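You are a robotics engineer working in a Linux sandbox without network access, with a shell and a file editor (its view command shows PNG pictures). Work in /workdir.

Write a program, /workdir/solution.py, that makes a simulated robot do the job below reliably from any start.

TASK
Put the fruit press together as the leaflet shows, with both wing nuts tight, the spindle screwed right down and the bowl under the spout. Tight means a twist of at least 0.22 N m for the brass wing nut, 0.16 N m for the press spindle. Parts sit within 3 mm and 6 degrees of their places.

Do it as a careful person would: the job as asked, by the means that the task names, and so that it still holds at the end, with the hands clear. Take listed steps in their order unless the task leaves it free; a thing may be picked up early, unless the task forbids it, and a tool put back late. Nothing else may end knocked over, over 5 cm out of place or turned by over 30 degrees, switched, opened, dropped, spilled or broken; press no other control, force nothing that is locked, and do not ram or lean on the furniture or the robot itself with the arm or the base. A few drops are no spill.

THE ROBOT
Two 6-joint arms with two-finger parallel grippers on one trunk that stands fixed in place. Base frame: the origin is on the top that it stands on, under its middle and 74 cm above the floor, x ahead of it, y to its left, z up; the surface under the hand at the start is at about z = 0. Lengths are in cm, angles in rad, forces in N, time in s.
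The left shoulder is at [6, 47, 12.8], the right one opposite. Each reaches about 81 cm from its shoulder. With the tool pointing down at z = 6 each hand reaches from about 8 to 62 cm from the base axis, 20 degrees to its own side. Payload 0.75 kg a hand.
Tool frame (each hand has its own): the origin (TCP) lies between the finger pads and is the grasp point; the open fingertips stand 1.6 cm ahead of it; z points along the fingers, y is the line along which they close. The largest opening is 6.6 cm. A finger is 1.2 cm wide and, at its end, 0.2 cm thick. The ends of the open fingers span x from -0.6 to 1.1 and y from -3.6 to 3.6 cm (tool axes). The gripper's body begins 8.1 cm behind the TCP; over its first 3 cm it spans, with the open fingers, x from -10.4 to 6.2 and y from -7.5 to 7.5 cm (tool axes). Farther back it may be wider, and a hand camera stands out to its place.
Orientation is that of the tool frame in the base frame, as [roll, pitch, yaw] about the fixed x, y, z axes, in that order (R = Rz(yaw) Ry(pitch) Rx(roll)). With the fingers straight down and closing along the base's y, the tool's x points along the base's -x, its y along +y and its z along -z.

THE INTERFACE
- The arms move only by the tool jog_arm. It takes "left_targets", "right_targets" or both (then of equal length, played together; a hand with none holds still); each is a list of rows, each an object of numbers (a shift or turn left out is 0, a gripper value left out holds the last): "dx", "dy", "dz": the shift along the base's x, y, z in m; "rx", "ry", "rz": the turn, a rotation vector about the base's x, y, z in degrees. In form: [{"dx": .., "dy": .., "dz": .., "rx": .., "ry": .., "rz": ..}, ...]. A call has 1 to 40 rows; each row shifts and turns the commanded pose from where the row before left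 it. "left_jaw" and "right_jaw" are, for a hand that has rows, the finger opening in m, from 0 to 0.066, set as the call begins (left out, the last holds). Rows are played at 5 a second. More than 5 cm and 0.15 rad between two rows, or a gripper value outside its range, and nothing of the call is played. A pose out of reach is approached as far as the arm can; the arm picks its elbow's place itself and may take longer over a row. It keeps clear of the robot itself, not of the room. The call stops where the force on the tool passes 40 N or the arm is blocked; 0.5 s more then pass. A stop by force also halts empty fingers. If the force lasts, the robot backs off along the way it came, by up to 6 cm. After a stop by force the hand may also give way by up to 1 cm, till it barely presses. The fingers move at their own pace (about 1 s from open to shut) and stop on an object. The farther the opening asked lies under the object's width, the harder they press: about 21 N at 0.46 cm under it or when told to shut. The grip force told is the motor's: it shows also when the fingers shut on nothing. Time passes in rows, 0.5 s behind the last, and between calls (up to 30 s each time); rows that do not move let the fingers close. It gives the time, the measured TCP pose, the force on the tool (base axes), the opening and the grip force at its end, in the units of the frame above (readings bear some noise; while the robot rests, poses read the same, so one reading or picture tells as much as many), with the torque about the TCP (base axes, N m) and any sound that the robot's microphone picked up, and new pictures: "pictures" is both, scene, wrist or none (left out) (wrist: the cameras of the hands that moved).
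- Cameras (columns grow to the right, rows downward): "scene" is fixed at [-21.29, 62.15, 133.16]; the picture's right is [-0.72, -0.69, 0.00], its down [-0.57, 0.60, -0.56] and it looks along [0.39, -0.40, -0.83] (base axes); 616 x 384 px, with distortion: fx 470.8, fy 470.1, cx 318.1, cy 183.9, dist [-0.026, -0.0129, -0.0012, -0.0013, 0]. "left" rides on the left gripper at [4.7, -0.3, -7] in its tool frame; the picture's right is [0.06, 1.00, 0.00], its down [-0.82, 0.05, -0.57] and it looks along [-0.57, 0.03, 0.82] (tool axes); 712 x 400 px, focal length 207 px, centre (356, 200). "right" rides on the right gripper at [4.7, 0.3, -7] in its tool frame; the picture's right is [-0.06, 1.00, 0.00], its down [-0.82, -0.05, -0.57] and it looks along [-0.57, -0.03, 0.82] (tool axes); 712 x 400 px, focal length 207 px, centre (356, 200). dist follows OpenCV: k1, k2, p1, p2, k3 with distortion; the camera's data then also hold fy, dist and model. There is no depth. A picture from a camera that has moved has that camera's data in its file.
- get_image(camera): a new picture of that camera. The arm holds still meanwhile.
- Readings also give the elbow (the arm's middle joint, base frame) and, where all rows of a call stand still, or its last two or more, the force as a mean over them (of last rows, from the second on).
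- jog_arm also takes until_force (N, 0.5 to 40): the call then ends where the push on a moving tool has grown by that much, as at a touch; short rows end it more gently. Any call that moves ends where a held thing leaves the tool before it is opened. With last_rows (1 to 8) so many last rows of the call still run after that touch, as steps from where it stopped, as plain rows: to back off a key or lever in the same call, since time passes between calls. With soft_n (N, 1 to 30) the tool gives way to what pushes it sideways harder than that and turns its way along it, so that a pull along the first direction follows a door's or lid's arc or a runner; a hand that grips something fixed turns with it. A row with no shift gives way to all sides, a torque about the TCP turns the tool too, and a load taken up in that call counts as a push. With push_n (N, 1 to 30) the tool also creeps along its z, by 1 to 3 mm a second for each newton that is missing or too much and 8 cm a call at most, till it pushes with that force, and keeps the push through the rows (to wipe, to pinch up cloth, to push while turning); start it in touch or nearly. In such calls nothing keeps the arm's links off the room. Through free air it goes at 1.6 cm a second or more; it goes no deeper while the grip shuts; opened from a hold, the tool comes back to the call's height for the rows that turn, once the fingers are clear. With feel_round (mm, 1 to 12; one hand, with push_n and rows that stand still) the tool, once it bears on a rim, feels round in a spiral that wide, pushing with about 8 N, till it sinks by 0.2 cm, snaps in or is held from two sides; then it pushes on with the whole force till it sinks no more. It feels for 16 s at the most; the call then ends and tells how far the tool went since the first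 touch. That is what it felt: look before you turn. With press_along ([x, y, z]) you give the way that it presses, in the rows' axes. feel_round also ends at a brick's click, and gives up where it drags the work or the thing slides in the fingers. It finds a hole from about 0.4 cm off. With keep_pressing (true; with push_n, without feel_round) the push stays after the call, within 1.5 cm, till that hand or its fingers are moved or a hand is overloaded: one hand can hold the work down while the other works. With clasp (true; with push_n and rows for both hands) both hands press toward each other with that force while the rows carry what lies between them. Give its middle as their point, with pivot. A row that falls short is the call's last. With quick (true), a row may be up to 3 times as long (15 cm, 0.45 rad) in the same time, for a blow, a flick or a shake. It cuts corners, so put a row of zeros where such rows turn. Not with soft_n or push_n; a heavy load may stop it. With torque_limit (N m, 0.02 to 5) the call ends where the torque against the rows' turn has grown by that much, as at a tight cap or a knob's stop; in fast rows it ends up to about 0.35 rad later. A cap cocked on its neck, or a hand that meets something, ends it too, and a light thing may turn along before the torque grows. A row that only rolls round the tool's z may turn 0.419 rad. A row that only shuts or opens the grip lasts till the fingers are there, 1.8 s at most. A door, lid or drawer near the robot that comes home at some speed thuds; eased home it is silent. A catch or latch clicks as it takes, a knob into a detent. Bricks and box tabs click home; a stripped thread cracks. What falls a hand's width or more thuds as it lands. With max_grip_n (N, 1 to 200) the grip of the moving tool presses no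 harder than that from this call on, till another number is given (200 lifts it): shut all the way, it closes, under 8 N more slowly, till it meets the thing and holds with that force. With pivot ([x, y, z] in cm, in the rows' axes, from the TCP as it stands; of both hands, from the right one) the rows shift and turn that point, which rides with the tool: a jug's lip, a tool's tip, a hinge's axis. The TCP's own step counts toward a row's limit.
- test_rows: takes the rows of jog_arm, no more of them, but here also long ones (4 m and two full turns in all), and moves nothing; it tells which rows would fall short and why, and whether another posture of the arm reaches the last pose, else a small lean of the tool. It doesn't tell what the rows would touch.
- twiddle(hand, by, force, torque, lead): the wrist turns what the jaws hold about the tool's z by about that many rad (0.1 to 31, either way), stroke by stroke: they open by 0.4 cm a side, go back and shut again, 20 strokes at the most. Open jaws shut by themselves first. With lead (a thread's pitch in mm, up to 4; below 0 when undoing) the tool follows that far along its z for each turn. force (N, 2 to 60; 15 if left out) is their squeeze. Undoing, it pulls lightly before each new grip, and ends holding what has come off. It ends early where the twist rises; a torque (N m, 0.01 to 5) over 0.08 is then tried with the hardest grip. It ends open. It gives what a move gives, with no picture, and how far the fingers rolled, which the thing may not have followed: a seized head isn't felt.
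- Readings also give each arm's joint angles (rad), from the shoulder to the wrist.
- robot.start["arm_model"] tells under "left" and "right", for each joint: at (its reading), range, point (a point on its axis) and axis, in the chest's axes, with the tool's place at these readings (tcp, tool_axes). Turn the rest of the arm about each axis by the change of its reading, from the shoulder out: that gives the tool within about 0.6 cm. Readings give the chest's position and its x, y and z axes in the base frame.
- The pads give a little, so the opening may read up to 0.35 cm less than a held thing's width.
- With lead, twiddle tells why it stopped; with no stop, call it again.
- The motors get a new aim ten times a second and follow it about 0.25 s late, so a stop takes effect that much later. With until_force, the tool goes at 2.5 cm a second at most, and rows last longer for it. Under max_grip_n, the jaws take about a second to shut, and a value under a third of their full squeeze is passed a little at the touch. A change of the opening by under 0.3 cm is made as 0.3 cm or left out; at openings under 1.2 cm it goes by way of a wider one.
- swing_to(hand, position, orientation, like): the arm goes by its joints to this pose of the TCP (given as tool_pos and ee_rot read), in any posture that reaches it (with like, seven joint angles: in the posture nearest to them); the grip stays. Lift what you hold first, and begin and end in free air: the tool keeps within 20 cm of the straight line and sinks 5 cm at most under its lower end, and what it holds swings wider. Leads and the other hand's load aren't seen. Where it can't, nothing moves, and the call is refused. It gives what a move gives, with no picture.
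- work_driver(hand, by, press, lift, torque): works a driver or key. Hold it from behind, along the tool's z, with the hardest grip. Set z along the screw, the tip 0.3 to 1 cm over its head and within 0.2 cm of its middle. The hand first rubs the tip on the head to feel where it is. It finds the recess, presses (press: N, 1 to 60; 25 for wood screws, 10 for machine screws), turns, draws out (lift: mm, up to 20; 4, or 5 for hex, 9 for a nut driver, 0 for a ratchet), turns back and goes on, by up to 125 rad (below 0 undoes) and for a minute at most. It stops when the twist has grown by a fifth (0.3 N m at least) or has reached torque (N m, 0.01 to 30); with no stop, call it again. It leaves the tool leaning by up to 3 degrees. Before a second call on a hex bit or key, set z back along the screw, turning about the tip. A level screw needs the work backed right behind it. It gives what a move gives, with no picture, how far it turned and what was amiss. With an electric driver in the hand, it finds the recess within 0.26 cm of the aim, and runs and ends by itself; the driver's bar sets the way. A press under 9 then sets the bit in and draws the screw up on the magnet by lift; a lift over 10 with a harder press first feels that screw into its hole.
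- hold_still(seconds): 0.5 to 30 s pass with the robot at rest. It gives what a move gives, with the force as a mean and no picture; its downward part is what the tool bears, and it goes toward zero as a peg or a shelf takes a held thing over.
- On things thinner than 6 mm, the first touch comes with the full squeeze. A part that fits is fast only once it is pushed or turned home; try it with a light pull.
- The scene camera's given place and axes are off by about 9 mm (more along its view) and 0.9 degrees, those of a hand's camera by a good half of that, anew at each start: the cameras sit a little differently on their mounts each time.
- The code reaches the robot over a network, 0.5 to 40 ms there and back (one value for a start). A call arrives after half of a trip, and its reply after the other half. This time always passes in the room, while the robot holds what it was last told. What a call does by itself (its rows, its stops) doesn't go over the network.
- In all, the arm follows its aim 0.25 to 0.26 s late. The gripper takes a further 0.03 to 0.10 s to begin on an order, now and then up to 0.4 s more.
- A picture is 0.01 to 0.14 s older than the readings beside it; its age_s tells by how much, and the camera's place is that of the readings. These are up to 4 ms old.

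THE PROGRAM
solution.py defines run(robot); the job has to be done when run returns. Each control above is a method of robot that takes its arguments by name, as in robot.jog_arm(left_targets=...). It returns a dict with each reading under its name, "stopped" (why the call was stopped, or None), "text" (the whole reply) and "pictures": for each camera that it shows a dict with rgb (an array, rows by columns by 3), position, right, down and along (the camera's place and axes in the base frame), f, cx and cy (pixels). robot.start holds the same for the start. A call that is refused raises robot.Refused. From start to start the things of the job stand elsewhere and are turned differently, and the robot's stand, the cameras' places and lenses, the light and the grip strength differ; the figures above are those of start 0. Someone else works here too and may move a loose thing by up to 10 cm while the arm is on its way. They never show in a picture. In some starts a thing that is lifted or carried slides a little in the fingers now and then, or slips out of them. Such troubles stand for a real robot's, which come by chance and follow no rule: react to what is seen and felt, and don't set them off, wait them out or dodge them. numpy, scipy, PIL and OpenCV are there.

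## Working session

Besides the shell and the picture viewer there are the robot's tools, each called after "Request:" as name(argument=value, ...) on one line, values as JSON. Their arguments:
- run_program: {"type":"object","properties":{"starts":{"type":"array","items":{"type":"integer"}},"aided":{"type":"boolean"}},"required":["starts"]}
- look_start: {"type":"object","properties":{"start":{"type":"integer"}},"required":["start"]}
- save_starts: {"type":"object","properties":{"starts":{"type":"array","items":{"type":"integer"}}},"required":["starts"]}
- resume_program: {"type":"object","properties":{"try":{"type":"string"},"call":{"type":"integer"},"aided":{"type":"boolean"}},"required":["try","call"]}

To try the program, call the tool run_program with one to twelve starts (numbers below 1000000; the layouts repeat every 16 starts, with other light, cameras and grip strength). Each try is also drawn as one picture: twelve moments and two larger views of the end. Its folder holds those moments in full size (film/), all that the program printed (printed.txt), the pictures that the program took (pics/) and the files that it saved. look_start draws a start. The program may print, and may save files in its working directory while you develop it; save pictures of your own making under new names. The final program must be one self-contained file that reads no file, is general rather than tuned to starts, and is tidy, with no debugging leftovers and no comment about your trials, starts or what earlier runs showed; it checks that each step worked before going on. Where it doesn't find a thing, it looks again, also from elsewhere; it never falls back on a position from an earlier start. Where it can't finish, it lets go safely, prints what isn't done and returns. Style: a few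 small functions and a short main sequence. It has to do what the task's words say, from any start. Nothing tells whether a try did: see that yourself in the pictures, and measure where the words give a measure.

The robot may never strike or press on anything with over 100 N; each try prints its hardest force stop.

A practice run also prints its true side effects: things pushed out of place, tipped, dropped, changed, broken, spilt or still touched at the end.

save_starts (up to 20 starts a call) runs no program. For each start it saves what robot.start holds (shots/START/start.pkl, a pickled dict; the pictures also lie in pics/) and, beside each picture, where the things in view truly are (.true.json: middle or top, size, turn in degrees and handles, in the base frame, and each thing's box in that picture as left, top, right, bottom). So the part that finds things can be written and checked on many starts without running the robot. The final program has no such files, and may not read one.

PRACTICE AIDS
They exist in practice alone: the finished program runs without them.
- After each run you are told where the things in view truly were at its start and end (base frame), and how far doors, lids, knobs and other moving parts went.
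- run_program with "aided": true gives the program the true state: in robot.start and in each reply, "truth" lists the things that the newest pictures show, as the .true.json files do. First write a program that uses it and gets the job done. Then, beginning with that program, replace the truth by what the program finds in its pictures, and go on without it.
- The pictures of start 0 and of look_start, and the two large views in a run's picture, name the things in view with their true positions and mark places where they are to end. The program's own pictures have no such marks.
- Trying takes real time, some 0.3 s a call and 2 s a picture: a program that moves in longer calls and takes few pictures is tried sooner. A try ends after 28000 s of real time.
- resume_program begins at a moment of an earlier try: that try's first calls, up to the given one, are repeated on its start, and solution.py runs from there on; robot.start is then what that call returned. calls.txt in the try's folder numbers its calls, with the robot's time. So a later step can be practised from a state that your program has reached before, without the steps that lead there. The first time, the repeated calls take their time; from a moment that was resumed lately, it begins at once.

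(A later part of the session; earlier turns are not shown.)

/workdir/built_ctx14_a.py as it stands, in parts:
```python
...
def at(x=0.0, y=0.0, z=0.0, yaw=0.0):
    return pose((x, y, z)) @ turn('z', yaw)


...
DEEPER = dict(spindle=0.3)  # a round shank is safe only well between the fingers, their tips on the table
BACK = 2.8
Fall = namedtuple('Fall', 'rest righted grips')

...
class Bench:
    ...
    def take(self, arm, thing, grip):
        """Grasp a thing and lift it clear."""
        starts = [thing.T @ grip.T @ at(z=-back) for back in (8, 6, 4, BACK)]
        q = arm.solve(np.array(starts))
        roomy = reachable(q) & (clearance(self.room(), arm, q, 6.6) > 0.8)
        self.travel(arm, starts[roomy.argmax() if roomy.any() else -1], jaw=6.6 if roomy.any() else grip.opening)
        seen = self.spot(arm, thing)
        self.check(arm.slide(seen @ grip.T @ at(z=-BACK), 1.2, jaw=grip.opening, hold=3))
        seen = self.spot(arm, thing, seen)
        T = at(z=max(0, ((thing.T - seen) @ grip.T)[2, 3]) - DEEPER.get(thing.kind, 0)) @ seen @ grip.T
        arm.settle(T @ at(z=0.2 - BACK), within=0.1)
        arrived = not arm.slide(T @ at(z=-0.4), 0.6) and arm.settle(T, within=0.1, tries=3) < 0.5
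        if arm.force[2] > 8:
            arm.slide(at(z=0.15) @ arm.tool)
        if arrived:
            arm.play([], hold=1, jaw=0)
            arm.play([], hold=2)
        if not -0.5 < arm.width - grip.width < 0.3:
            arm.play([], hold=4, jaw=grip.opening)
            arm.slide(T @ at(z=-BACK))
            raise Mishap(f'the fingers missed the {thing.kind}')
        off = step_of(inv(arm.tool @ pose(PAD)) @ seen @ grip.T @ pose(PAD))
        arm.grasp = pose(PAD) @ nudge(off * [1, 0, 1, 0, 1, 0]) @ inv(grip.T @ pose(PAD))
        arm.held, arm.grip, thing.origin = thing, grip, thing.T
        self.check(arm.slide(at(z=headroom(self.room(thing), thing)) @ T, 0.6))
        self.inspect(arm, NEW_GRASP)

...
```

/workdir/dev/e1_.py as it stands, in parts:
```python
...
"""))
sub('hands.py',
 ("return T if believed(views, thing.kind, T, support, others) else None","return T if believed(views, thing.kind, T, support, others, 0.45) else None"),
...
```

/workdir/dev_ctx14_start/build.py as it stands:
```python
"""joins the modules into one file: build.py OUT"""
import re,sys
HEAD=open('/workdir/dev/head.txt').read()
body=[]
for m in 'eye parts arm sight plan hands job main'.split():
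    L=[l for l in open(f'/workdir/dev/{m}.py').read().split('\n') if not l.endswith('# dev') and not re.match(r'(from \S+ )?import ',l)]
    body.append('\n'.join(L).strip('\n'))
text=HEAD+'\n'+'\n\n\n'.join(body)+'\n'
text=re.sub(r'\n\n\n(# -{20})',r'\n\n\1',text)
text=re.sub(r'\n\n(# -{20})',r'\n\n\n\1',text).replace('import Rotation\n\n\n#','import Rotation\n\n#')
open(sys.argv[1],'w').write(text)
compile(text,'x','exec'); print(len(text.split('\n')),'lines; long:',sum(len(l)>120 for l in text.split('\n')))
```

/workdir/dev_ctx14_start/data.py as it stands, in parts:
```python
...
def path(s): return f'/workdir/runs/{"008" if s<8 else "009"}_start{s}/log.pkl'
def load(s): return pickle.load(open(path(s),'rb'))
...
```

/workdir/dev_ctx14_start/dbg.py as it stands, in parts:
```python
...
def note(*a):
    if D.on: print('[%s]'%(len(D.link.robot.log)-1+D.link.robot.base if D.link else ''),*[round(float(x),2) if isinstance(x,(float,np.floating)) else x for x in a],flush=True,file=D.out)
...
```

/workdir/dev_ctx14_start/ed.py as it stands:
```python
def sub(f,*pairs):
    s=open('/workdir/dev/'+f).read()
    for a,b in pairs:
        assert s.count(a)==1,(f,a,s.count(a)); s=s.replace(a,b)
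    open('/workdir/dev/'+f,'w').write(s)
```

```bash
cd /workdir; ls runs/054_start133; wc -l runs/054_start133/*.txt; ls runs/054_start133/*.log 2>/dev/null; grep -n "def note" -A12 dev/*.py | head -40; grep -rn -i "hoop" runs/054_start133/*.txt runs/054_start133/*.log 2>/dev/null | head -30; cat dev/drops.py | head -40
```

```text
beam0.pkl
block0.pkl
bowl0.pkl
calls.txt
film
film.png
grid0.pkl
hoop0.pkl
log.pkl
notes.txt
nut0t.pkl
nut1t.pkl
nut_in0.pkl
nut_in1.pkl
o
pics
plate0.pkl
printed.txt
solution.py
spindle0t.pkl
spindle_in0.pkl
start.pkl
stave0.pkl
stave1.pkl
stave2.pkl
stave3.pkl
stave4.pkl
stave5.pkl
stave6.pkl
stave7.pkl
surveyed.pkl
 1384 runs/054_start133/calls.txt
  746 runs/054_start133/notes.txt
    1 runs/054_start133/printed.txt
 2131 total
dev/dbg.py:6:def note(*a):
dev/dbg.py-7-    if D.on: print('[%s]'%(len(D.link.robot.log)-1+D.link.robot.base if D.link else ''),*[round(float(x),2) if isinstance(x,(float,np.floating)) else x for x in a],flush=True,file=D.out)
dev/dbg.py-8-def change(A,B):
dev/dbg.py-9-    return np.r_[(B[:3,3]-A[:3,3])*10,np.degrees(step_of(B@inv(A))[3:])].round(1)
dev/dbg.py-10-def show(v,bodies,others=(),s=1.5,tag=''):
dev/dbg.py-11-    if not D.on: return
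dev/dbg.py-12-    im=vw.big(vw.up(np.clip(v.rgb,0,255),.7),s)
dev/dbg.py-13-    for i,(sh,T) in enumerate(bodies):
dev/dbg.py-14-        L=outline(v,sh,T,bodies[:i]+bodies[i+1:]+list(others),gap=4)
dev/dbg.py-15-        for u,w in (v.size-.5-L['uv'])*s-.5: cv2.circle(im,(int(u*4),int(w*4)),3,((255,255,0),(0,255,255),(255,0,255))[i%3],-1,cv2.LINE_AA,2)
dev/dbg.py-16-    os.makedirs('o',exist_ok=True)
dev/dbg.py-17-    cv2.imwrite('o/%04d%s.jpg'%(len(D.link.robot.log)-1+D.link.robot.base,tag),im,[1,92])
dev/dbg.py-18-def keep(bench,name):
runs/054_start133/notes.txt:283:[455] PLAN hoop 4.05 left 1.15 tilt 8 [ 0.  0. 13.] up1.0 True
runs/054_start133/notes.txt:285:[457] spot hoop 0.51 [ 0.7 -0.5 -3.9 -0.2  0.4  0.4]
runs/054_start133/notes.txt:286:[459] spot hoop 0.5 [-0.  -0.3 -3.8 -0.   0.6  0.1]
runs/054_start133/notes.txt:302:[480] REFIT hoop 1 0.12 -0.43 [ 0.9  2.  -0.3 -1.4 -0.4  0.2] T [43.1 -1.8 12.9] y22 t35 f6.0
runs/054_start133/notes.txt:303:[480] REFIT hoop 16 0.16 -0.48 [-2.1  2.1 -0.3  1.7 40.6 -1.5] T [43.1 -1.8 12.9] y22 t35 f6.0
runs/054_start133/notes.txt:305:[519]   cand hoop [0. 0. 1.] 0.27 0.3 0.54 [ 7.33 44.5   0.85]
runs/054_start133/notes.txt:308:[519] RELOCATE hoop [43.2  -1.81 12.91] t35 T [43.1 -1.8 12.9] y22 t35 f6.0
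runs/054_start133/notes.txt:309:[519] PLAN hoop 4.22 right 1.15 tilt 42 [ 0.  0. 13.] up1.0 True
runs/054_start133/notes.txt:311:[521] spot hoop 0.58 [-0.3  0.3  0.7  0.3  0.1  0.3]
runs/054_start133/notes.txt:312:[523] spot hoop 0.48 [-0.1  0.2  1.2  0.1  0.1  0.2]
runs/054_start133/notes.txt:325:[547] measure hoop 0.69 [-0.03  0.03 12.98] 157.91 0.32 T [ 0.   0.  13.9] y23 t0 f13.0
runs/054_start133/notes.txt:391:[599] KEPT hoop0
"""practice only: open the fingers in mid travel, to exercise the recovery"""
from job import *
import exp_full, job
def arm_drops(budget,seed):
    rng=np.random.default_rng(seed); go=Bench.go; budget=dict(budget)
    def dropping(self,arm,T,spare=None,jaw=None):
        th=arm.held
        if th and budget.get(th.kind,0)>0 and (arm.tool@arm.grasp)[2,2]>.7 and self.press.covers((T@arm.grasp)[:3,3]) and not self.press.covers((arm.tool@arm.grasp)[:3,3]):
            legs=route(self.room(th),arm,arm.solve(T),arm.width,put(arm.grasp,part_points(th.shape)))
            if not legs: return go(self,arm,T,spare,jaw)
            starts=[arm.q]+[q for q,_ in legs]
            path=np.vstack([arm.spaced([a,b],np.clip(1.6*gap,.7,4)) for a,(b,gap) in zip(starts,legs)])
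            P=(arm.place(path)@arm.grasp)[:,:3,3]
            ok=[k for k in range(5,len(path)) if not any(t.covers(P[k]+d) for t in self.others(th) for d in np.array([[0,0,0],[2,0,0],[-2,0,0],[0,2,0],[0,-2,0]]))]
            if ok:
                k=rng.choice(ok); budget[th.kind]-=1
                arm.play(path[:k-2],hold=0); arm.play(path[k-2:k+1],jaw=6.6,hold=6); arm.play([],jaw=0,hold=6)
                note('DROP',th.kind,P[k]); raise Mishap('dropped for practice')
        return go(self,arm,T,spare,jaw)
    Bench.go=dropping
```

```bash
cd /workdir; sed -n 283,325p runs/054_start133/notes.txt; cat > /tmp/hz.py <<'E'
import glob,re,os
for f in sorted(glob.glob('/workdir/runs/0[45]*/notes.txt')):
    L=open(f).read().split('\n')
    for i,l in enumerate(L):
        if 'PLAN hoop' in l:
            blk=[]
            for m in L[i+1:i+40]:
                if 'PLAN' in m: break
                blk.append(m)
            sp=[m for m in blk if 'spot hoop' in m]
            if len(sp)<2: continue
            z=float(re.findall(r'-?\d+\.\d*',sp[1].split('[')[2])[2])
            ins=[m for m in blk if 'inspect' in m]
            g=[m for m in blk if 'at grasp' in m]
            run=f.split('/')[-2]; s=int(run.split('start')[1])
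            print(run,s%16,' '.join(l.split()[4:8]),'z',z,'|',g[0].split('grasp')[1][:40] if g else '', '|',ins[0][6:110] if ins else '','DROP' if any('RELOCATE' in m for m in blk) else '')
E
python /tmp/hz.py | sort -k8,8g | awk '{print}' | cut -c1-200 | (head -22; echo ...; tail -8)
```

```text
[455] PLAN hoop 4.05 left 1.15 tilt 8 [ 0.  0. 13.] up1.0 True
[455] travel left [0.4, 2.8, 3.1] 30
[457] spot hoop 0.51 [ 0.7 -0.5 -3.9 -0.2  0.4  0.4]
[459] spot hoop 0.5 [-0.  -0.3 -3.8 -0.   0.6  0.1]
[464] at grasp [-0.2 -0.7  1.5 -0.1  0.1 -0.2] [0.4 0.3 1.2]
[466] width 1.1
[468] SLID [0.4  0.51 0.57 0.46] [ 0.1  0.1  0.9  2.1  0.1 -0.3] hang -2.1 t3
[468] travel left [-0.5, 2.7, 3.1, 1.1] 39
[469] !! '' stopped in row 40 (left hand): the held thing left the tool; the commanded pose is now the measured one []
[469] MISHAP stopped in row 40 (left hand): the held thing left the tool; the commanded pose is now the measured one T [43.1 -1.8 12.9] y22 t35 f6.0
[471] travel left [3.1] 13
[473] travel left [3.1] 8
[475] travel left [3.1] 14
[476] travel right [3.1] 14
[478] travel right [3.1] 8
[480] press 0.58 [0.2 0.5 0.1 0.2 0.7 0.1]
[480] press 0.58 [ 0.4 -0.2 -0.1  0.   0.4  0.1]
[480] press 0.55 [-0.2  0.3 -0.   0.1  0.4  0.2]
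[480] press 0.6 [ 0.1 -0.   1.4 -0.1  0.4  0. ]
[480] REFIT hoop 1 0.12 -0.43 [ 0.9  2.  -0.3 -1.4 -0.4  0.2] T [43.1 -1.8 12.9] y22 t35 f6.0
[480] REFIT hoop 16 0.16 -0.48 [-2.1  2.1 -0.3  1.7 40.6 -1.5] T [43.1 -1.8 12.9] y22 t35 f6.0
[480] travel right [3.1] 16
[519]   cand hoop [0. 0. 1.] 0.27 0.3 0.54 [ 7.33 44.5   0.85]
[519] hunt [0.86 0.83 0.79 0.77 0.74 0.72 0.69 0.66 0.6  0.55]
[519] TRACE 8 0.53 0.66 [43.2  -1.81 12.91] 0.82
[519] RELOCATE hoop [43.2  -1.81 12.91] t35 T [43.1 -1.8 12.9] y22 t35 f6.0
[519] PLAN hoop 4.22 right 1.15 tilt 42 [ 0.  0. 13.] up1.0 True
[519] travel right [2.7] 17
[521] spot hoop 0.58 [-0.3  0.3  0.7  0.3  0.1  0.3]
[523] spot hoop 0.48 [-0.1  0.2  1.2  0.1  0.1  0.2]
[529] at grasp [-0.2  0.8 -2.4 -0.2 -0.   0.4] [-4.1 -3.1 -0.9]
[531] width 1.1
[533] held [0.58 0.56 0.47 0.5 ] [-0.2  0.   0.7  0.3  0.1  0.8] hang -3.6 t35
[533] travel right [0.1, 1.2, 1.1] 30
[535] held [0.59 0.56 0.56 0.49] [-0.1 -0.   0.2 -0.4 -0.1 -0.1] hang -1.7 t1
[535] press 0.62 [-0.2  0.3  1.6  0.3  0.2  0.1]
[537] hover [ 1.6  1.2  2.9  0.2  0.3 -0.1] T [ 0.1  0.1 16.7] y22 t1 f15.7
[538] held [0.54 0.51 0.44 0.44] [ 0.  -0.  -0.1 -0.1  0.   0.1] hang -1.6 t1
[538] press 0.61 [-0.2  0.   1.   0.3  0.2  0.1]
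[543] hover [-0.   1.  -2.8  0.1 -0.2  0.3] T [ 0.   0.1 15.3] y23 t0 f14.4
[544] lower 0.8 [-0.2  0.1  8.7 -0.1 -0.1  0.1] [ 4.5  6.3 -1.4] T [-0.1  0.  14.7] y23 t0 f13.8
[547] press 0.59 [-0.1  0.4  1.   0.2  0.2  0.1]
[547] measure hoop 0.69 [-0.03  0.03 12.98] 157.91 0.32 T [ 0.   0.  13.9] y23 t0 f13.0
044_start69 5 left 1.15 tilt 8 z -4.5 |  [-0.2 -0.5  0.2  0.1 -0.  -0.2] [0.9 0. |  
047_start101 5 left 1.15 tilt 8 z -4.1 |  [ 0.2  0.3 -0.8  0.2 -0.2  0.2] [-0.1 - |  
044_start69 5 left 1.15 tilt 8 z -3.9 |  [-0.2  0.9  0.1  0.3 -0.2 -0.1] [-5.4   |  DROP
054_start133 5 left 1.15 tilt 8 z -3.8 |  [-0.2 -0.7  1.5 -0.1  0.1 -0.2] [0.4 0. |  DROP
042_start53 5 left 1.15 tilt 8 z -3.4 |  [-0.6 -0.1 -0.3 -0.   0.1 -0.1] [-0.1   |  
045_start85 5 left 1.15 tilt 8 z -3.4 |  [ 0.4  0.3 -2.   0.4  0.2 -0.4] [-1.1   |  
045_start85 5 left 1.15 tilt 8 z -3.2 |  [ 1.3 -0.2  0.4  0.1 -0.   0.1] [-5.6   |  DROP
047_start94 14 left 1.15 tilt 8 z -2.9 |  [-0.2 -0.1 -1.2 -0.   0.2  0.1] [-0.7 - |  
042_start62 14 left 1.15 tilt 8 z -2.3 |  [-0.3  0.8 -0.4  0.1 -0.2 -0. ] [0.8 0. |  
054_start131 3 left 1.15 tilt 8 z -2.2 |  [-1.5  1.9 -1.   0.2  0.4 -0. ] [-5.1 - |  
049_start114 2 left 1.15 tilt 8 z -1.4 |  [-0.9 -0.1 -1.3 -0.1 -0.1 -0.1] [-1.5 - |  
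041_start24 8 right 1.15 tilt 8 z -1.3 |  [-0.5 -1.9 -3.9 -0.7  0.3  0.2] [-0.1   |  
044_start64 0 left 1.15 tilt 8 z -1.3 |  [ 0.7  0.5  0.3  0.3  0.5 -0.1] [-5.4   |  
044_start67 3 left 1.15 tilt 8 z -1.3 |  [-1.  -0.6 -2.  -0.1  0.3 -0.3] [-1.1 - |  
045_start88 8 left 1.15 tilt 8 z -1.2 |  [ 0.8 -0.4 -0.7  0.3 -0.1 -0.1] [-5.8   |  
044_start66 2 left 1.15 tilt 8 z -1.0 |  [-1.1 -0.8  0.1  0.1  0.8 -0.1] [-3.9 - |  
042_start56 8 right 1.15 tilt 8 z -0.9 |  [ 0.1 -0.9 -0.4  0.   0.   0.1] [0.8 1. |  
045_start82 2 left 1.15 tilt 8 z -0.9 |  [ 0.5 -0.4 -0.6  0.3 -0.2 -0.1] [1.7 0. |  
045_start83 3 left 1.15 tilt 8 z -0.9 |  [ 0.4  0.3  1.9 -0.1  0.  -0.1] [-5.4 - |  
049_start104 8 left 1.15 tilt 8 z -0.9 |  [-0.5 -0.5 -0.6  0.4 -0.1  0. ] [0.1 0. |  
042_start50 2 left 1.15 tilt 8 z -0.8 |  [ 1.4  0.8 -2.6  0.5 -0.1  0.1] [-0.8 - |  DROP
042_start61 13 left 1.15 tilt 8 z -0.8 |  [-0.  -0.7 -0.6 -0.   0.2 -0.1] [ 0.6 - |  
...
- |  
041_start41 9 left 1.15 tilt 8 z 2.8 |  [ 0.1 -0.2 -1.6  0.4 -0.3 -0.3] [0.6 1. |  
054_start137 9 left 1.15 tilt 8 z 2.8 |  [-0.4  0.5 -0.2  0.2  0.1  0.1] [0.6 0. |  
```

```bash
cd /workdir; cp -r dev/*.py dev_ctx14_start/ 2>/dev/null; mkdir -p dev_ctx15_start && cp dev/*.py dev/*.txt dev_ctx15_start/; cd dev; cat > e3_.py <<'E'
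from ed import sub
sub('plan.py',("BACK = 2.8\n","LEEWAY = dict(hoop=0.5)  # how far the fingertips may follow a part that appears lower than the table\nBACK = 2.8\n"))
sub('hands.py',("""        T = at(z=max(0, ((thing.T - seen) @ grip.T)[2, 3]) - DEEPER.get(thing.kind, 0)) @ seen @ grip.T
""","""        rise = max(0, ((thing.T - seen) @ grip.T)[2, 3] - LEEWAY.get(thing.kind, 0))
        T = at(z=rise - DEEPER.get(thing.kind, 0)) @ seen @ grip.T
"""))
E
python e3_.py; cd ..; python dev/build.py /workdir/solution.py; diff solution.py built_ctx14_a.py; grep -c "note(\|truth" solution.py; python -c "import solution" && cp solution.py built_ctx15_a.py
```

```text
1948 lines; long: 0
1146d1145
< LEEWAY = dict(hoop=0.5)  # how far the fingertips may follow a part that appears lower than the table
1487,1488c1486
<         rise = max(0, ((thing.T - seen) @ grip.T)[2, 3] - LEEWAY.get(thing.kind, 0))
<         T = at(z=rise - DEEPER.get(thing.kind, 0)) @ seen @ grip.T
---
>         T = at(z=max(0, ((thing.T - seen) @ grip.T)[2, 3]) - DEEPER.get(thing.kind, 0)) @ seen @ grip.T
0
```

Request:
run_program(starts=[165,181], aided=false)

```text
start 165: the program ran to its end; ended at 2384 s after 1226 calls; force stops 0; side effects: none; picture: runs/058_start165/film.png
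truly, at the start (base frame, cm): press stave middle [36.1, 33.6, 4.6], turned -74.0 degrees; press stave middle [37.3, 29.7, 4.6], turned -74.0 degrees; press stave middle [38.4, 25.9, 4.6], turned -74.0 degrees; press stave middle [39.5, 22.0, 4.6], turned -74.0 degrees; press stave middle [42.5, 35.4, 4.6], turned -74.0 degrees; press stave middle [43.6, 31.6, 4.6], turned -74.0 degrees; press stave middle [44.7, 27.7, 4.6], turned -74.0 degrees; press stave middle [45.8, 23.9, 4.6], turned -74.0 degrees; press hoop middle [63.0, 48.1, 0.9], turned 108.0 degrees; drain grid middle [37.9, 51.2, 0.8], turned 55.0 degrees; pressing plate middle [36.0, -28.5, 1.9], turned -137.0 degrees; packing block middle [16.4, -17.6, 1.2], turned -66.0 degrees; cross beam middle [49.6, -36.7, 1.1], turned 81.0 degrees; cider bowl middle [7.6, -21.3, 1.7], turned 150.0 degrees; brass wing nut middle [20.8, -32.1, 1.1], turned -69.0 degrees; brass wing nut middle [24.2, -54.0, 1.1], turned 11.0 degrees
truly, at the end (base frame, cm): press stave middle [38.4, -6.3, 10.4], turned -112.0 degrees; press stave middle [38.4, 6.3, 10.4], turned -67.0 degrees; press stave middle [34.7, -2.5, 10.4], turned -157.0 degrees; press stave middle [47.3, 2.6, 10.4], turned -157.0 degrees; press stave middle [43.6, 6.3, 10.4], turned -112.0 degrees; press hoop middle [41.2, 0.0, 13.9], turned 67.0 degrees; drain grid middle [41.0, 0.2, 7.2], turned -90.0 degrees; pressing plate middle [41.0, 0.1, 9.9], turned -136.0 degrees; packing block middle [40.9, 0.0, 13.0], turned -90.0 degrees; cross beam middle [41.0, 0.0, 17.6], turned 90.0 degrees; cider bowl middle [28.2, 0.0, 3.1], turned 15.0 degrees; brass wing nut middle [41.0, 11.8, 18.9], turned -99.0 degrees; press spindle middle [41.0, 0.0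, 17.9], turned 74.0 degrees; screw holder middle [40.3, -48.8, 1.5], turned -112.0 degrees; stave holder middle [41.0, 28.8, 1.1], turned -74.0 degrees

start 181: the program ran to its end; ended at 2234 s after 1119 calls; force stops 0; side effects: none; picture: runs/058_start181/film.png
truly, at the start (base frame, cm): press stave middle [36.2, 33.6, 4.6], turned -74.0 degrees; press stave middle [37.3, 29.7, 4.6], turned -74.0 degrees; press stave middle [38.4, 25.9, 4.6], turned -74.0 degrees; press stave middle [39.5, 22.0, 4.6], turned -74.0 degrees; press stave middle [42.5, 35.4, 4.6], turned -74.0 degrees; press stave middle [43.6, 31.5, 4.6], turned -74.0 degrees; press stave middle [44.7, 27.7, 4.6], turned -74.0 degrees; press stave middle [45.8, 23.9, 4.6], turned -74.0 degrees; press hoop middle [63.0, 48.1, 0.9], turned 108.0 degrees; drain grid middle [37.9, 51.2, 0.8], turned 55.0 degrees; pressing plate middle [36.0, -28.5, 1.9], turned -137.0 degrees; packing block middle [16.4, -17.6, 1.2], turned -66.0 degrees; cross beam middle [49.6, -36.7, 1.1], turned 81.0 degrees; cider bowl middle [7.5, -21.4, 1.7], turned 150.0 degrees; brass wing nut middle [20.8, -32.1, 1.1], turned -69.0 degrees; brass wing nut middle [24.2, -54.0, 1.1], turned 11.0 degrees
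truly, at the end (base frame, cm): press stave middle [38.4, -6.3, 10.4], turned -113.0 degrees; press stave middle [38.5, 6.3, 10.4], turned -68.0 degrees; press stave middle [34.7, -2.6, 10.4], turned -158.0 degrees; press stave middle [47.2, 2.6, 10.4], turned -157.0 degrees; press stave middle [43.6, -6.3, 10.4], turned -68.0 degrees; press stave middle [34.7, 2.6, 10.4], turned 157.0 degrees; press stave middle [43.6, 6.3, 10.4], turned -113.0 degrees; press hoop middle [41.0, -0.1, 13.9], turned -23.0 degrees; drain grid middle [41.0, 0.1, 7.2], turned -90.0 degrees; pressing plate middle [41.1, 0.0, 9.9], turned -137.0 degrees; packing block middle [41.0, 0.1, 13.0], turned -90.0 degrees; cross beam middle [41.0, 0.1, 17.6], turned 90.0 degrees; cider bowl middle [28.2, 0.0, 3.1], turned 149.0 degrees; brass wing nut middle [41.0, -11.8, 19.0], turned 158.0 degrees; brass wing nut middle [41.0, 11.8, 18.9], turned 77.0 degrees; press spindle middle [41.0, 0.1, 17.9], turned 77.0 degrees
```

```bash
cd /workdir; cmp solution.py built_ctx15_a.py && echo same; for s in 165 181; do echo == $s; cat runs/058_start$s/printed.txt; ls runs/058_start$s; grep -n -i "left the tool\|force" runs/058_start$s/calls.txt | cut -c1-220 | head -12; done
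```

```text
same
== 165
calls.txt
film
film.png
pics
printed.txt
solution.py
== 181
calls.txt
film
film.png
pics
printed.txt
solution.py
```

View /workdir/runs/058_start165/film.png

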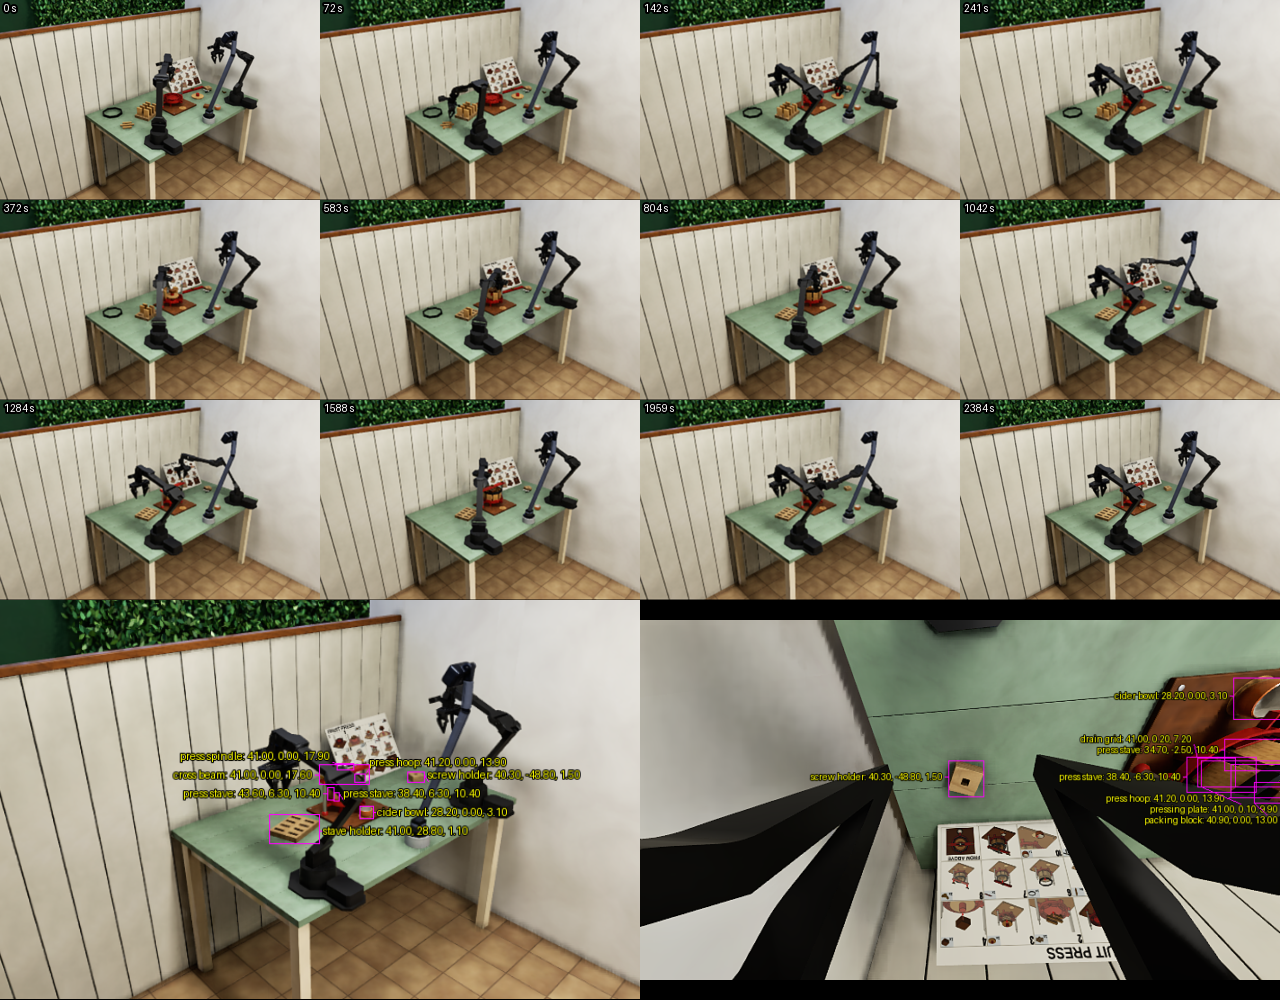

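View /workdir/runs/058_start181/film.png

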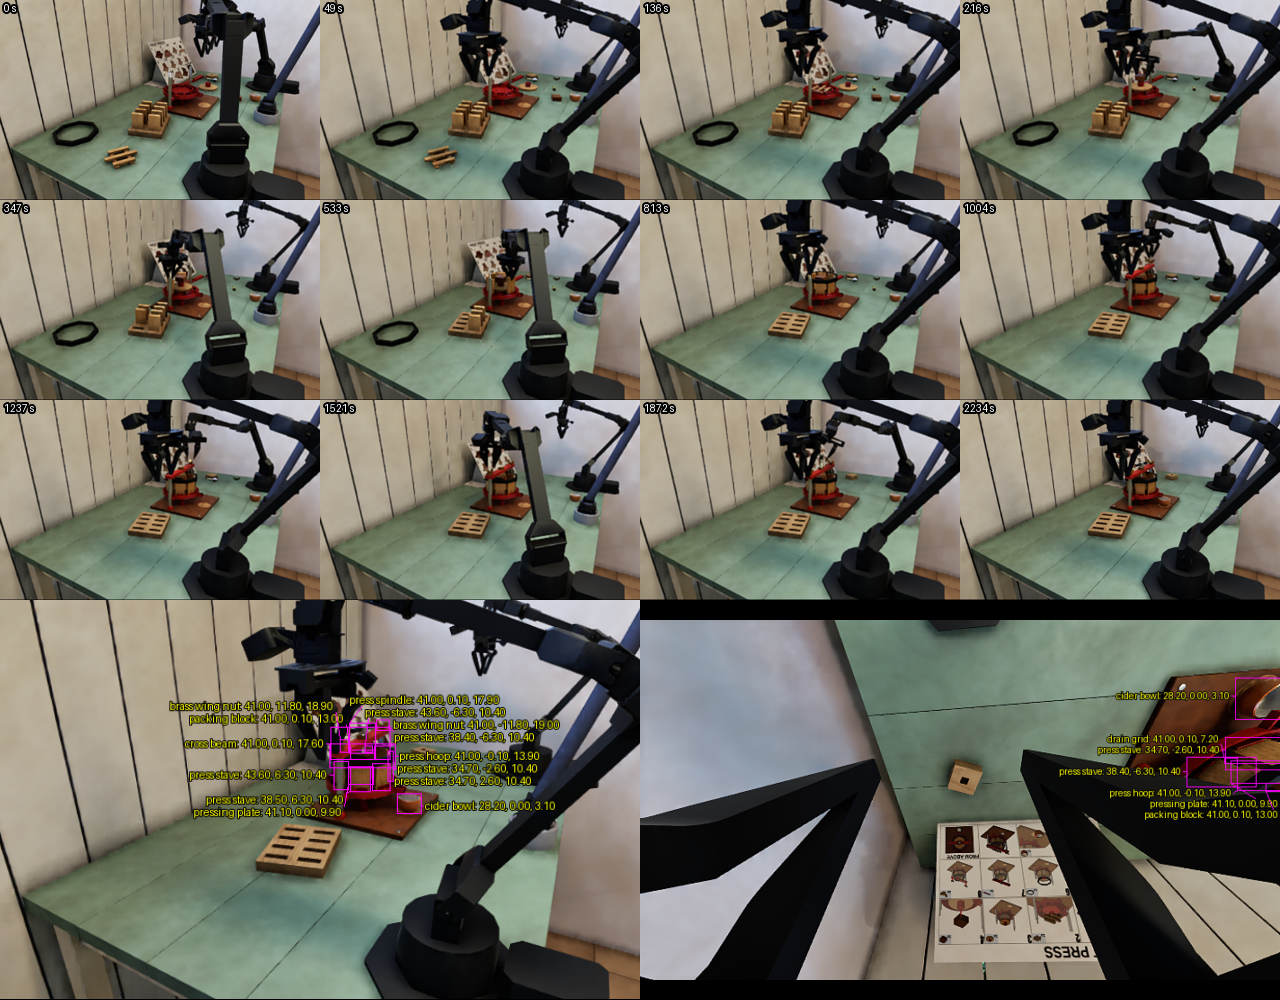

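```bash
cd /workdir; for s in 165 181; do d=runs/058_start$s; echo == $s; cmp $d/solution.py solution.py && echo "same program"; wc -c < $d/printed.txt; sed -n '1,2p' $d/calls.txt | cut -c1-200; grep -c . $d/calls.txt; grep -i "stop\|thud\|left the\|crack" $d/calls.txt | cut -c1-200 | tail -30; ls $d/pics | grep png | sort -n | tail -12 | tr '\n' ' '; echo; done; cat dev/fin.py | head -40; echo ----; cat dev/mont.py | head -30
```

```text
== 165
same program
0
1 3.0 s jog_arm
2 4.1 s jog_arm
1226
1201_right.png 1216_right.png 1228_right.png 1240_right.png 1252_right.png 1263_right.png 1265_right.png 1267_right.png 1278_right.png 1280_right.png 1283_right.png 1291_right.png 
== 181
same program
0
1 3.2 s jog_arm
2 6.9 s jog_arm
1119
1089_right.png 1104_right.png 1117_right.png 1129_right.png 1144_right.png 1158_right.png 1160_right.png 1163_right.png 1170_right.png 1173_right.png 1176_right.png 1185_right.png 
"""last true offsets (mm, deg) of the loose parts on the press: fin.py RUN..."""
import sys,pickle,glob,numpy as np,re
for run in sys.argv[1:]:
  for d in sorted(glob.glob(f'/workdir/runs/{run}_*')):
    base,log=pickle.load(open(d+'/log.pkl','rb')); n,b=None,None
    sys.path.insert(0,'/workdir/dev'); import job
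    p=pickle.load(open(d+'/surveyed.pkl','rb'))[1].press.T[:2,3]; c0=np.array([31+5*round((p[0]-31)/5),5*round(p[1]/5)])
    out={}
    for c,kw,r in log:
        for t in r.get('truth') or []:
            for k,z,x,per in (('grid',7,0,90),('plate',9,0,0),('block',12.5,0,90),('bowl',2.8,-12.78,0)):
                o=(np.array(t['centre'][:2])-c0-[x,0])*10
                if k in t['name'] and t['centre'][2]>z and np.hypot(*o)<8 and t['centre'][2]<z+.95:
                    out.setdefault(k,[]).append('%.0f,%.0f'%tuple(o)+(' %d°'%((t['yaw']+45)%90-45) if per else ''))
    print(d[-11:],' | '.join(f'{k} {v[min(2,len(v)-1)]} > {v[-1]}' for k,v in out.items()))
----
"""mont.py RUN OUT n1 n2 ... : a sheet of a run's pictures (cols by env C)"""
import sys,glob,os,cv2,numpy as np
run,out,*ns=sys.argv[1:]
ims=[]
for n in ns:
    for f in sorted(glob.glob(f'/workdir/runs/{run}/pics/{int(n):03d}_*.png')):
        im=cv2.imread(f); im=cv2.resize(im,(712,400)); cv2.putText(im,os.path.basename(f),(5,20),0,0.7,(0,255,255),2); ims.append(im)
C=int(os.environ.get('C',2))
while len(ims)%C: ims.append(np.zeros_like(ims[0]))
cv2.imwrite('/workdir/v/'+out+'.png',np.vstack([np.hstack(ims[i:i+C]) for i in range(0,len(ims),C)]))
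```

```bash
cd /workdir; cat > /tmp/seq.py <<'E'
import sys,glob,json,os,numpy as np
d=f'/workdir/runs/{sys.argv[1]}/pics'
rows=[]
for f in glob.glob(d+'/*.json'):
    b=os.path.basename(f)
    if 'true' in b or 'scene' in b: continue
    j=json.load(open(f)); rows.append((int(b.split('_')[0]),b.split('_')[1][0],np.array(j['position'])))
rows.sort(key=lambda r:r[0])
print(' '.join(f"{n}{s}({p[0]:.0f},{p[1]:.0f},{p[2]:.0f})" for n,s,p in rows))
E
for s in 165 181; do echo == $s; python /tmp/seq.py 058_start$s; done
```

```text
== 165
0l(26,17,37) 0r(25,-47,40) 3l(20,52,37) 5l(37,52,35) 6l(32,32,36) 7l(11,32,37) 9l(10,9,34) 10l(24,17,35) 12l(37,27,34) 15r(20,-51,37) 16r(37,-52,35) 17r(32,-32,36) 19r(11,-32,37) 20r(10,-9,34) 22r(24,-17,35) 23r(37,-27,34) 28l(33,44,16) 30l(34,45,10) 41l(35,46,10) 44l(41,8,16) 47l(41,8,17) 58l(41,8,17) 62r(33,-37,17) 65r(34,-36,12) 75r(34,-35,11) 78r(39,-6,19) 81r(39,-6,19) 91r(39,-7,20) 94r(20,-27,15) 96r(20,-25,10) 107r(19,-24,9) 110r(41,-7,19) 113r(41,-7,20) 122r(41,-7,20) 132r(41,-8,21) 136l(38,47,19) 138l(40,45,15) 149l(40,43,15) 152l(41,2,21) 155l(41,2,21) 166l(40,3,20) 168l(39,22,23) 170l(40,23,17) 178l(41,23,17) 181l(39,9,23) 183l(39,9,23) 193l(38,9,23) 196l(29,20,21) 198l(32,21,16) 209l(33,21,16) 211l(44,10,21) 215l(45,10,22) 223l(44,10,21) 233l(44,11,21) 235l(38,26,24) 237l(39,26,18) 246l(40,26,18) 248l(15,6,16) 255l(15,7,17) 258r(18,-10,19) 260r(18,-8,15) 268r(18,-7,15) 270r(44,-9,22) 273r(44,-9,22) 284r(44,-10,22) 287l(37,30,23) 289l(38,30,18) 296l(39,30,18) 300l(37,9,24) 302l(37,9,24) 312l(37,9,23) 315l(30,24,22) 317l(32,25,16) 326l(32,24,17) 328l(32,4,22) 331l(32,4,23) 340l(32,4,21) 349l(32,5,22) 353l(31,28,24) 355l(32,28,17) 364l(32,29,18) 366l(34,5,23) 369l(34,5,24) 380l(34,5,24) 382l(24,31,19) 384l(27,32,14) 392l(29,32,15)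 395l(31,-3,20) 398l(31,-2,21) 406l(31,-2,20) 414l(31,-2,20) 424l(30,-1,19) 426l(54,45,18) 428l(54,45,12) 435l(55,44,10) 440l(31,18,34) 443l(43,34,34) 445l(53,29,19) 447l(51,28,13) 458l(51,28,12) 461l(36,9,25) 465l(36,9,24) 473l(36,9,27) 475l(24,7,35) 477l(39,19,34) 480r(40,-18,33) 482r(24,-6,33) 485l(36,9,24) 499l(24,7,34) 501l(40,20,34) 504r(40,-18,33) 506r(24,-6,34) 508r(31,-4,24) 520l(24,7,33) 522l(40,19,34) 525r(40,-18,33) 527r(23,-6,34) 529r(47,-50,13) 532r(48,-46,8) 540r(48,-45,9) 542r(36,-8,26) 546r(41,-8,26) 552r(41,-8,25) 557r(41,-8,26) 563r(41,-8,25) 569r(41,-8,26) 576r(41,-8,25) 581r(41,-8,25) 587r(41,-8,25) 592r(41,-8,25) 598r(40,-8,25) 603r(41,-8,26) 611r(41,-8,24) 613r(41,-8,23) 615r(41,-8,23) 617r(41,-8,22) 620r(41,-10,25) 622r(17,-55,17) 624r(18,-55,11) 633r(19,-55,9) 635r(36,-11,27) 638r(35,-12,29) 653r(35,-11,30) 655r(46,-12,30) 667r(46,-12,30) 681r(45,-13,30) 692r(46,-13,30) 704r(45,-13,30) 717r(45,-14,30) 731r(45,-14,29) 741r(45,-14,29) 753r(45,-14,29) 765r(45,-14,29) 778r(44,-15,29) 789r(44,-15,29) 801r(45,-13,29) 813r(45,-13,30) 824r(45,-13,30) 826r(23,-39,16) 828r(22,-38,11) 835r(23,-37,10) 837r(17,-5,9) 843r(18,-6,10) 847l(14,7,16) 849l(15,7,11) 858l(15,6,10) 860l(39,18,29) 862l(40,18,28) 877l(40,18,30) 879l(42,8,31) 891l(42,8,31) 903l(42,8,30) 914l(42,8,30) 925l(41,8,30) 937l(41,8,30) 948l(40,8,30) 959l(39,8,30) 971l(39,8,30) 983l(39,8,30) 995l(39,8,30) 1006l(39,9,30) 1019l(42,8,29) 1029l(41,8,29) 1040l(41,8,29) 1043r(36,-37,16) 1045r(36,-37,11) 1053r(36,-37,10) 1056r(32,-5,25) 1059r(32,-5,26) 1078r(29,-3,24) 1080r(37,-7,33) 1093r(39,-8,32) 1106r(39,-8,32) 1118r(39,-8,32) 1132r(40,-8,31) 1145r(39,-7,30) 1158r(41,-7,30) 1173r(40,-7,29) 1189r(42,-7,31) 1201r(42,-6,29) 1216r(43,-5,30) 1228r(42,-6,29) 1240r(37,-6,28) 1252r(37,-6,28) 1263r(37,-7,28)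 1265r(15,-29,16) 1267r(13,-27,10) 1278r(12,-26,8) 1280r(17,1,9) 1283r(18,0,10) 1291r(20,0,12)
== 181
0l(21,13,37) 0r(23,-7,37) 4l(20,52,37) 5l(37,52,35) 6l(32,32,36) 8l(10,32,37) 9l(10,9,34) 11l(24,17,35) 12l(37,27,34) 15r(20,-52,37) 17r(37,-51,35) 18r(32,-32,36) 19r(11,-32,37) 21r(10,-9,34) 22r(24,-17,35) 24r(37,-27,34) 29l(33,44,15) 31l(34,46,10) 42l(35,46,10) 45l(41,7,17) 48l(41,7,17) 58l(41,7,16) 67l(41,8,17) 71r(33,-37,16) 73r(34,-36,12) 82r(34,-35,11) 85r(39,-6,18) 88r(39,-6,19) 98r(39,-7,20) 101r(20,-28,15) 103r(19,-25,10) 112r(19,-24,9) 115r(41,-7,19) 118r(41,-7,21) 127r(41,-7,20) 138r(41,-8,21) 142l(39,47,19) 144l(40,45,15) 152l(40,43,15) 156l(41,1,21) 159l(41,2,21) 170l(40,3,21) 172l(39,22,23) 174l(40,22,17) 187l(41,23,17) 190l(39,9,23) 193l(39,9,23) 204l(38,9,22) 206l(29,20,21) 208l(32,20,15) 217l(33,20,16) 220l(44,10,22) 222l(44,10,22) 233l(44,11,21) 236l(39,26,24) 238l(39,26,18) 245l(40,27,18) 247l(15,6,17) 254l(15,6,17) 257r(19,-10,19) 259r(18,-8,15) 268r(18,-7,15) 270r(44,-9,22) 273r(44,-9,22) 284r(44,-10,22) 287l(37,30,23) 289l(38,30,18) 296l(39,30,18) 299l(37,9,24) 301l(37,9,24) 308l(37,9,23) 317l(37,9,23) 319l(30,24,22) 322l(32,24,17) 331l(33,25,17) 333l(32,4,22) 336l(32,4,23) 347l(32,5,22) 349l(31,28,24) 351l(32,28,18) 359l(32,28,18) 362l(34,5,24) 364l(34,5,23) 374l(34,5,24) 377l(24,31,19) 379l(27,31,14) 386l(29,32,15) 388l(32,-3,20) 391l(32,-3,21) 401l(32,-2,19) 411l(30,-2,20) 413l(53,45,18) 415l(54,45,12) 428l(48,38,34) 430l(47,58,34) 432l(55,42,18) 434l(56,42,12) 441l(56,43,10) 445l(37,9,25) 448l(37,9,24) 457l(37,9,26) 459l(23,7,34) 461l(39,20,34) 464r(39,-18,33) 466r(23,-6,33) 470l(36,9,24) 483l(24,7,35) 485l(39,20,34) 488r(39,-18,33) 491r(23,-6,34) 493r(47,-50,13) 495r(48,-46,8) 504r(48,-45,9) 506r(36,-8,26) 510r(41,-8,26) 514r(41,-8,24) 515r(41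,-8,24) 517r(41,-8,23) 520r(41,-8,22) 523r(41,-9,25) 525r(22,-39,17) 527r(22,-38,11) 534r(23,-37,10) 536r(35,-11,28) 539r(35,-12,29) 551r(35,-11,28) 564r(35,-11,30) 566r(46,-13,31) 577r(45,-12,30) 588r(46,-13,30) 599r(45,-13,30) 613r(45,-14,30) 624r(45,-14,29) 636r(45,-15,30) 648r(44,-15,29) 660r(44,-15,29) 671r(44,-15,29) 682r(44,-16,29) 693r(44,-16,29) 704r(46,-13,29) 714r(45,-13,29) 725r(45,-14,29) 727r(17,-55,17) 729r(18,-55,11) 736r(19,-55,10) 738r(17,-5,9) 744r(18,-6,10) 747l(14,7,16) 749l(15,6,12) 758l(15,6,10) 760l(40,18,29) 763l(40,18,28) 777l(40,19,30) 779l(42,8,31) 791l(42,8,31) 804l(42,8,30) 816l(42,8,30) 828l(42,8,30) 841l(41,8,30) 854l(41,8,29) 865l(40,8,30) 879l(40,8,30) 889l(39,8,30) 901l(39,8,29) 915l(38,9,30) 926l(42,8,30) 937l(41,8,30) 950l(40,8,30) 954r(35,-36,16) 956r(36,-37,11) 963r(36,-37,10) 966r(32,-5,25) 969r(32,-5,26) 985r(29,-3,24) 987r(37,-7,32) 1000r(39,-8,32) 1014r(39,-8,32) 1025r(40,-8,32) 1038r(39,-8,31) 1052r(40,-8,30) 1063r(41,-7,31) 1076r(41,-7,30) 1089r(40,-7,29) 1104r(42,-6,29) 1117r(42,-6,30) 1129r(37,-7,28) 1144r(37,-7,28) 1158r(37,-7,28) 1160r(-3,-26,16) 1163r(-1,-24,10) 1170r(0,-23,8) 1173r(18,-2,9) 1176r(18,-2,10) 1185r(20,-2,12)
```

```bash
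cd /workdir; C=2 python dev/mont.py 058_start165 z165 435 443 520 527 824 1040 1263 1291; C=2 python dev/mont.py 058_start181 z181 415 430 483 488 725 950 1158 1185; ls v/z1*
```

```text
v/z165.png
v/z181.png
```

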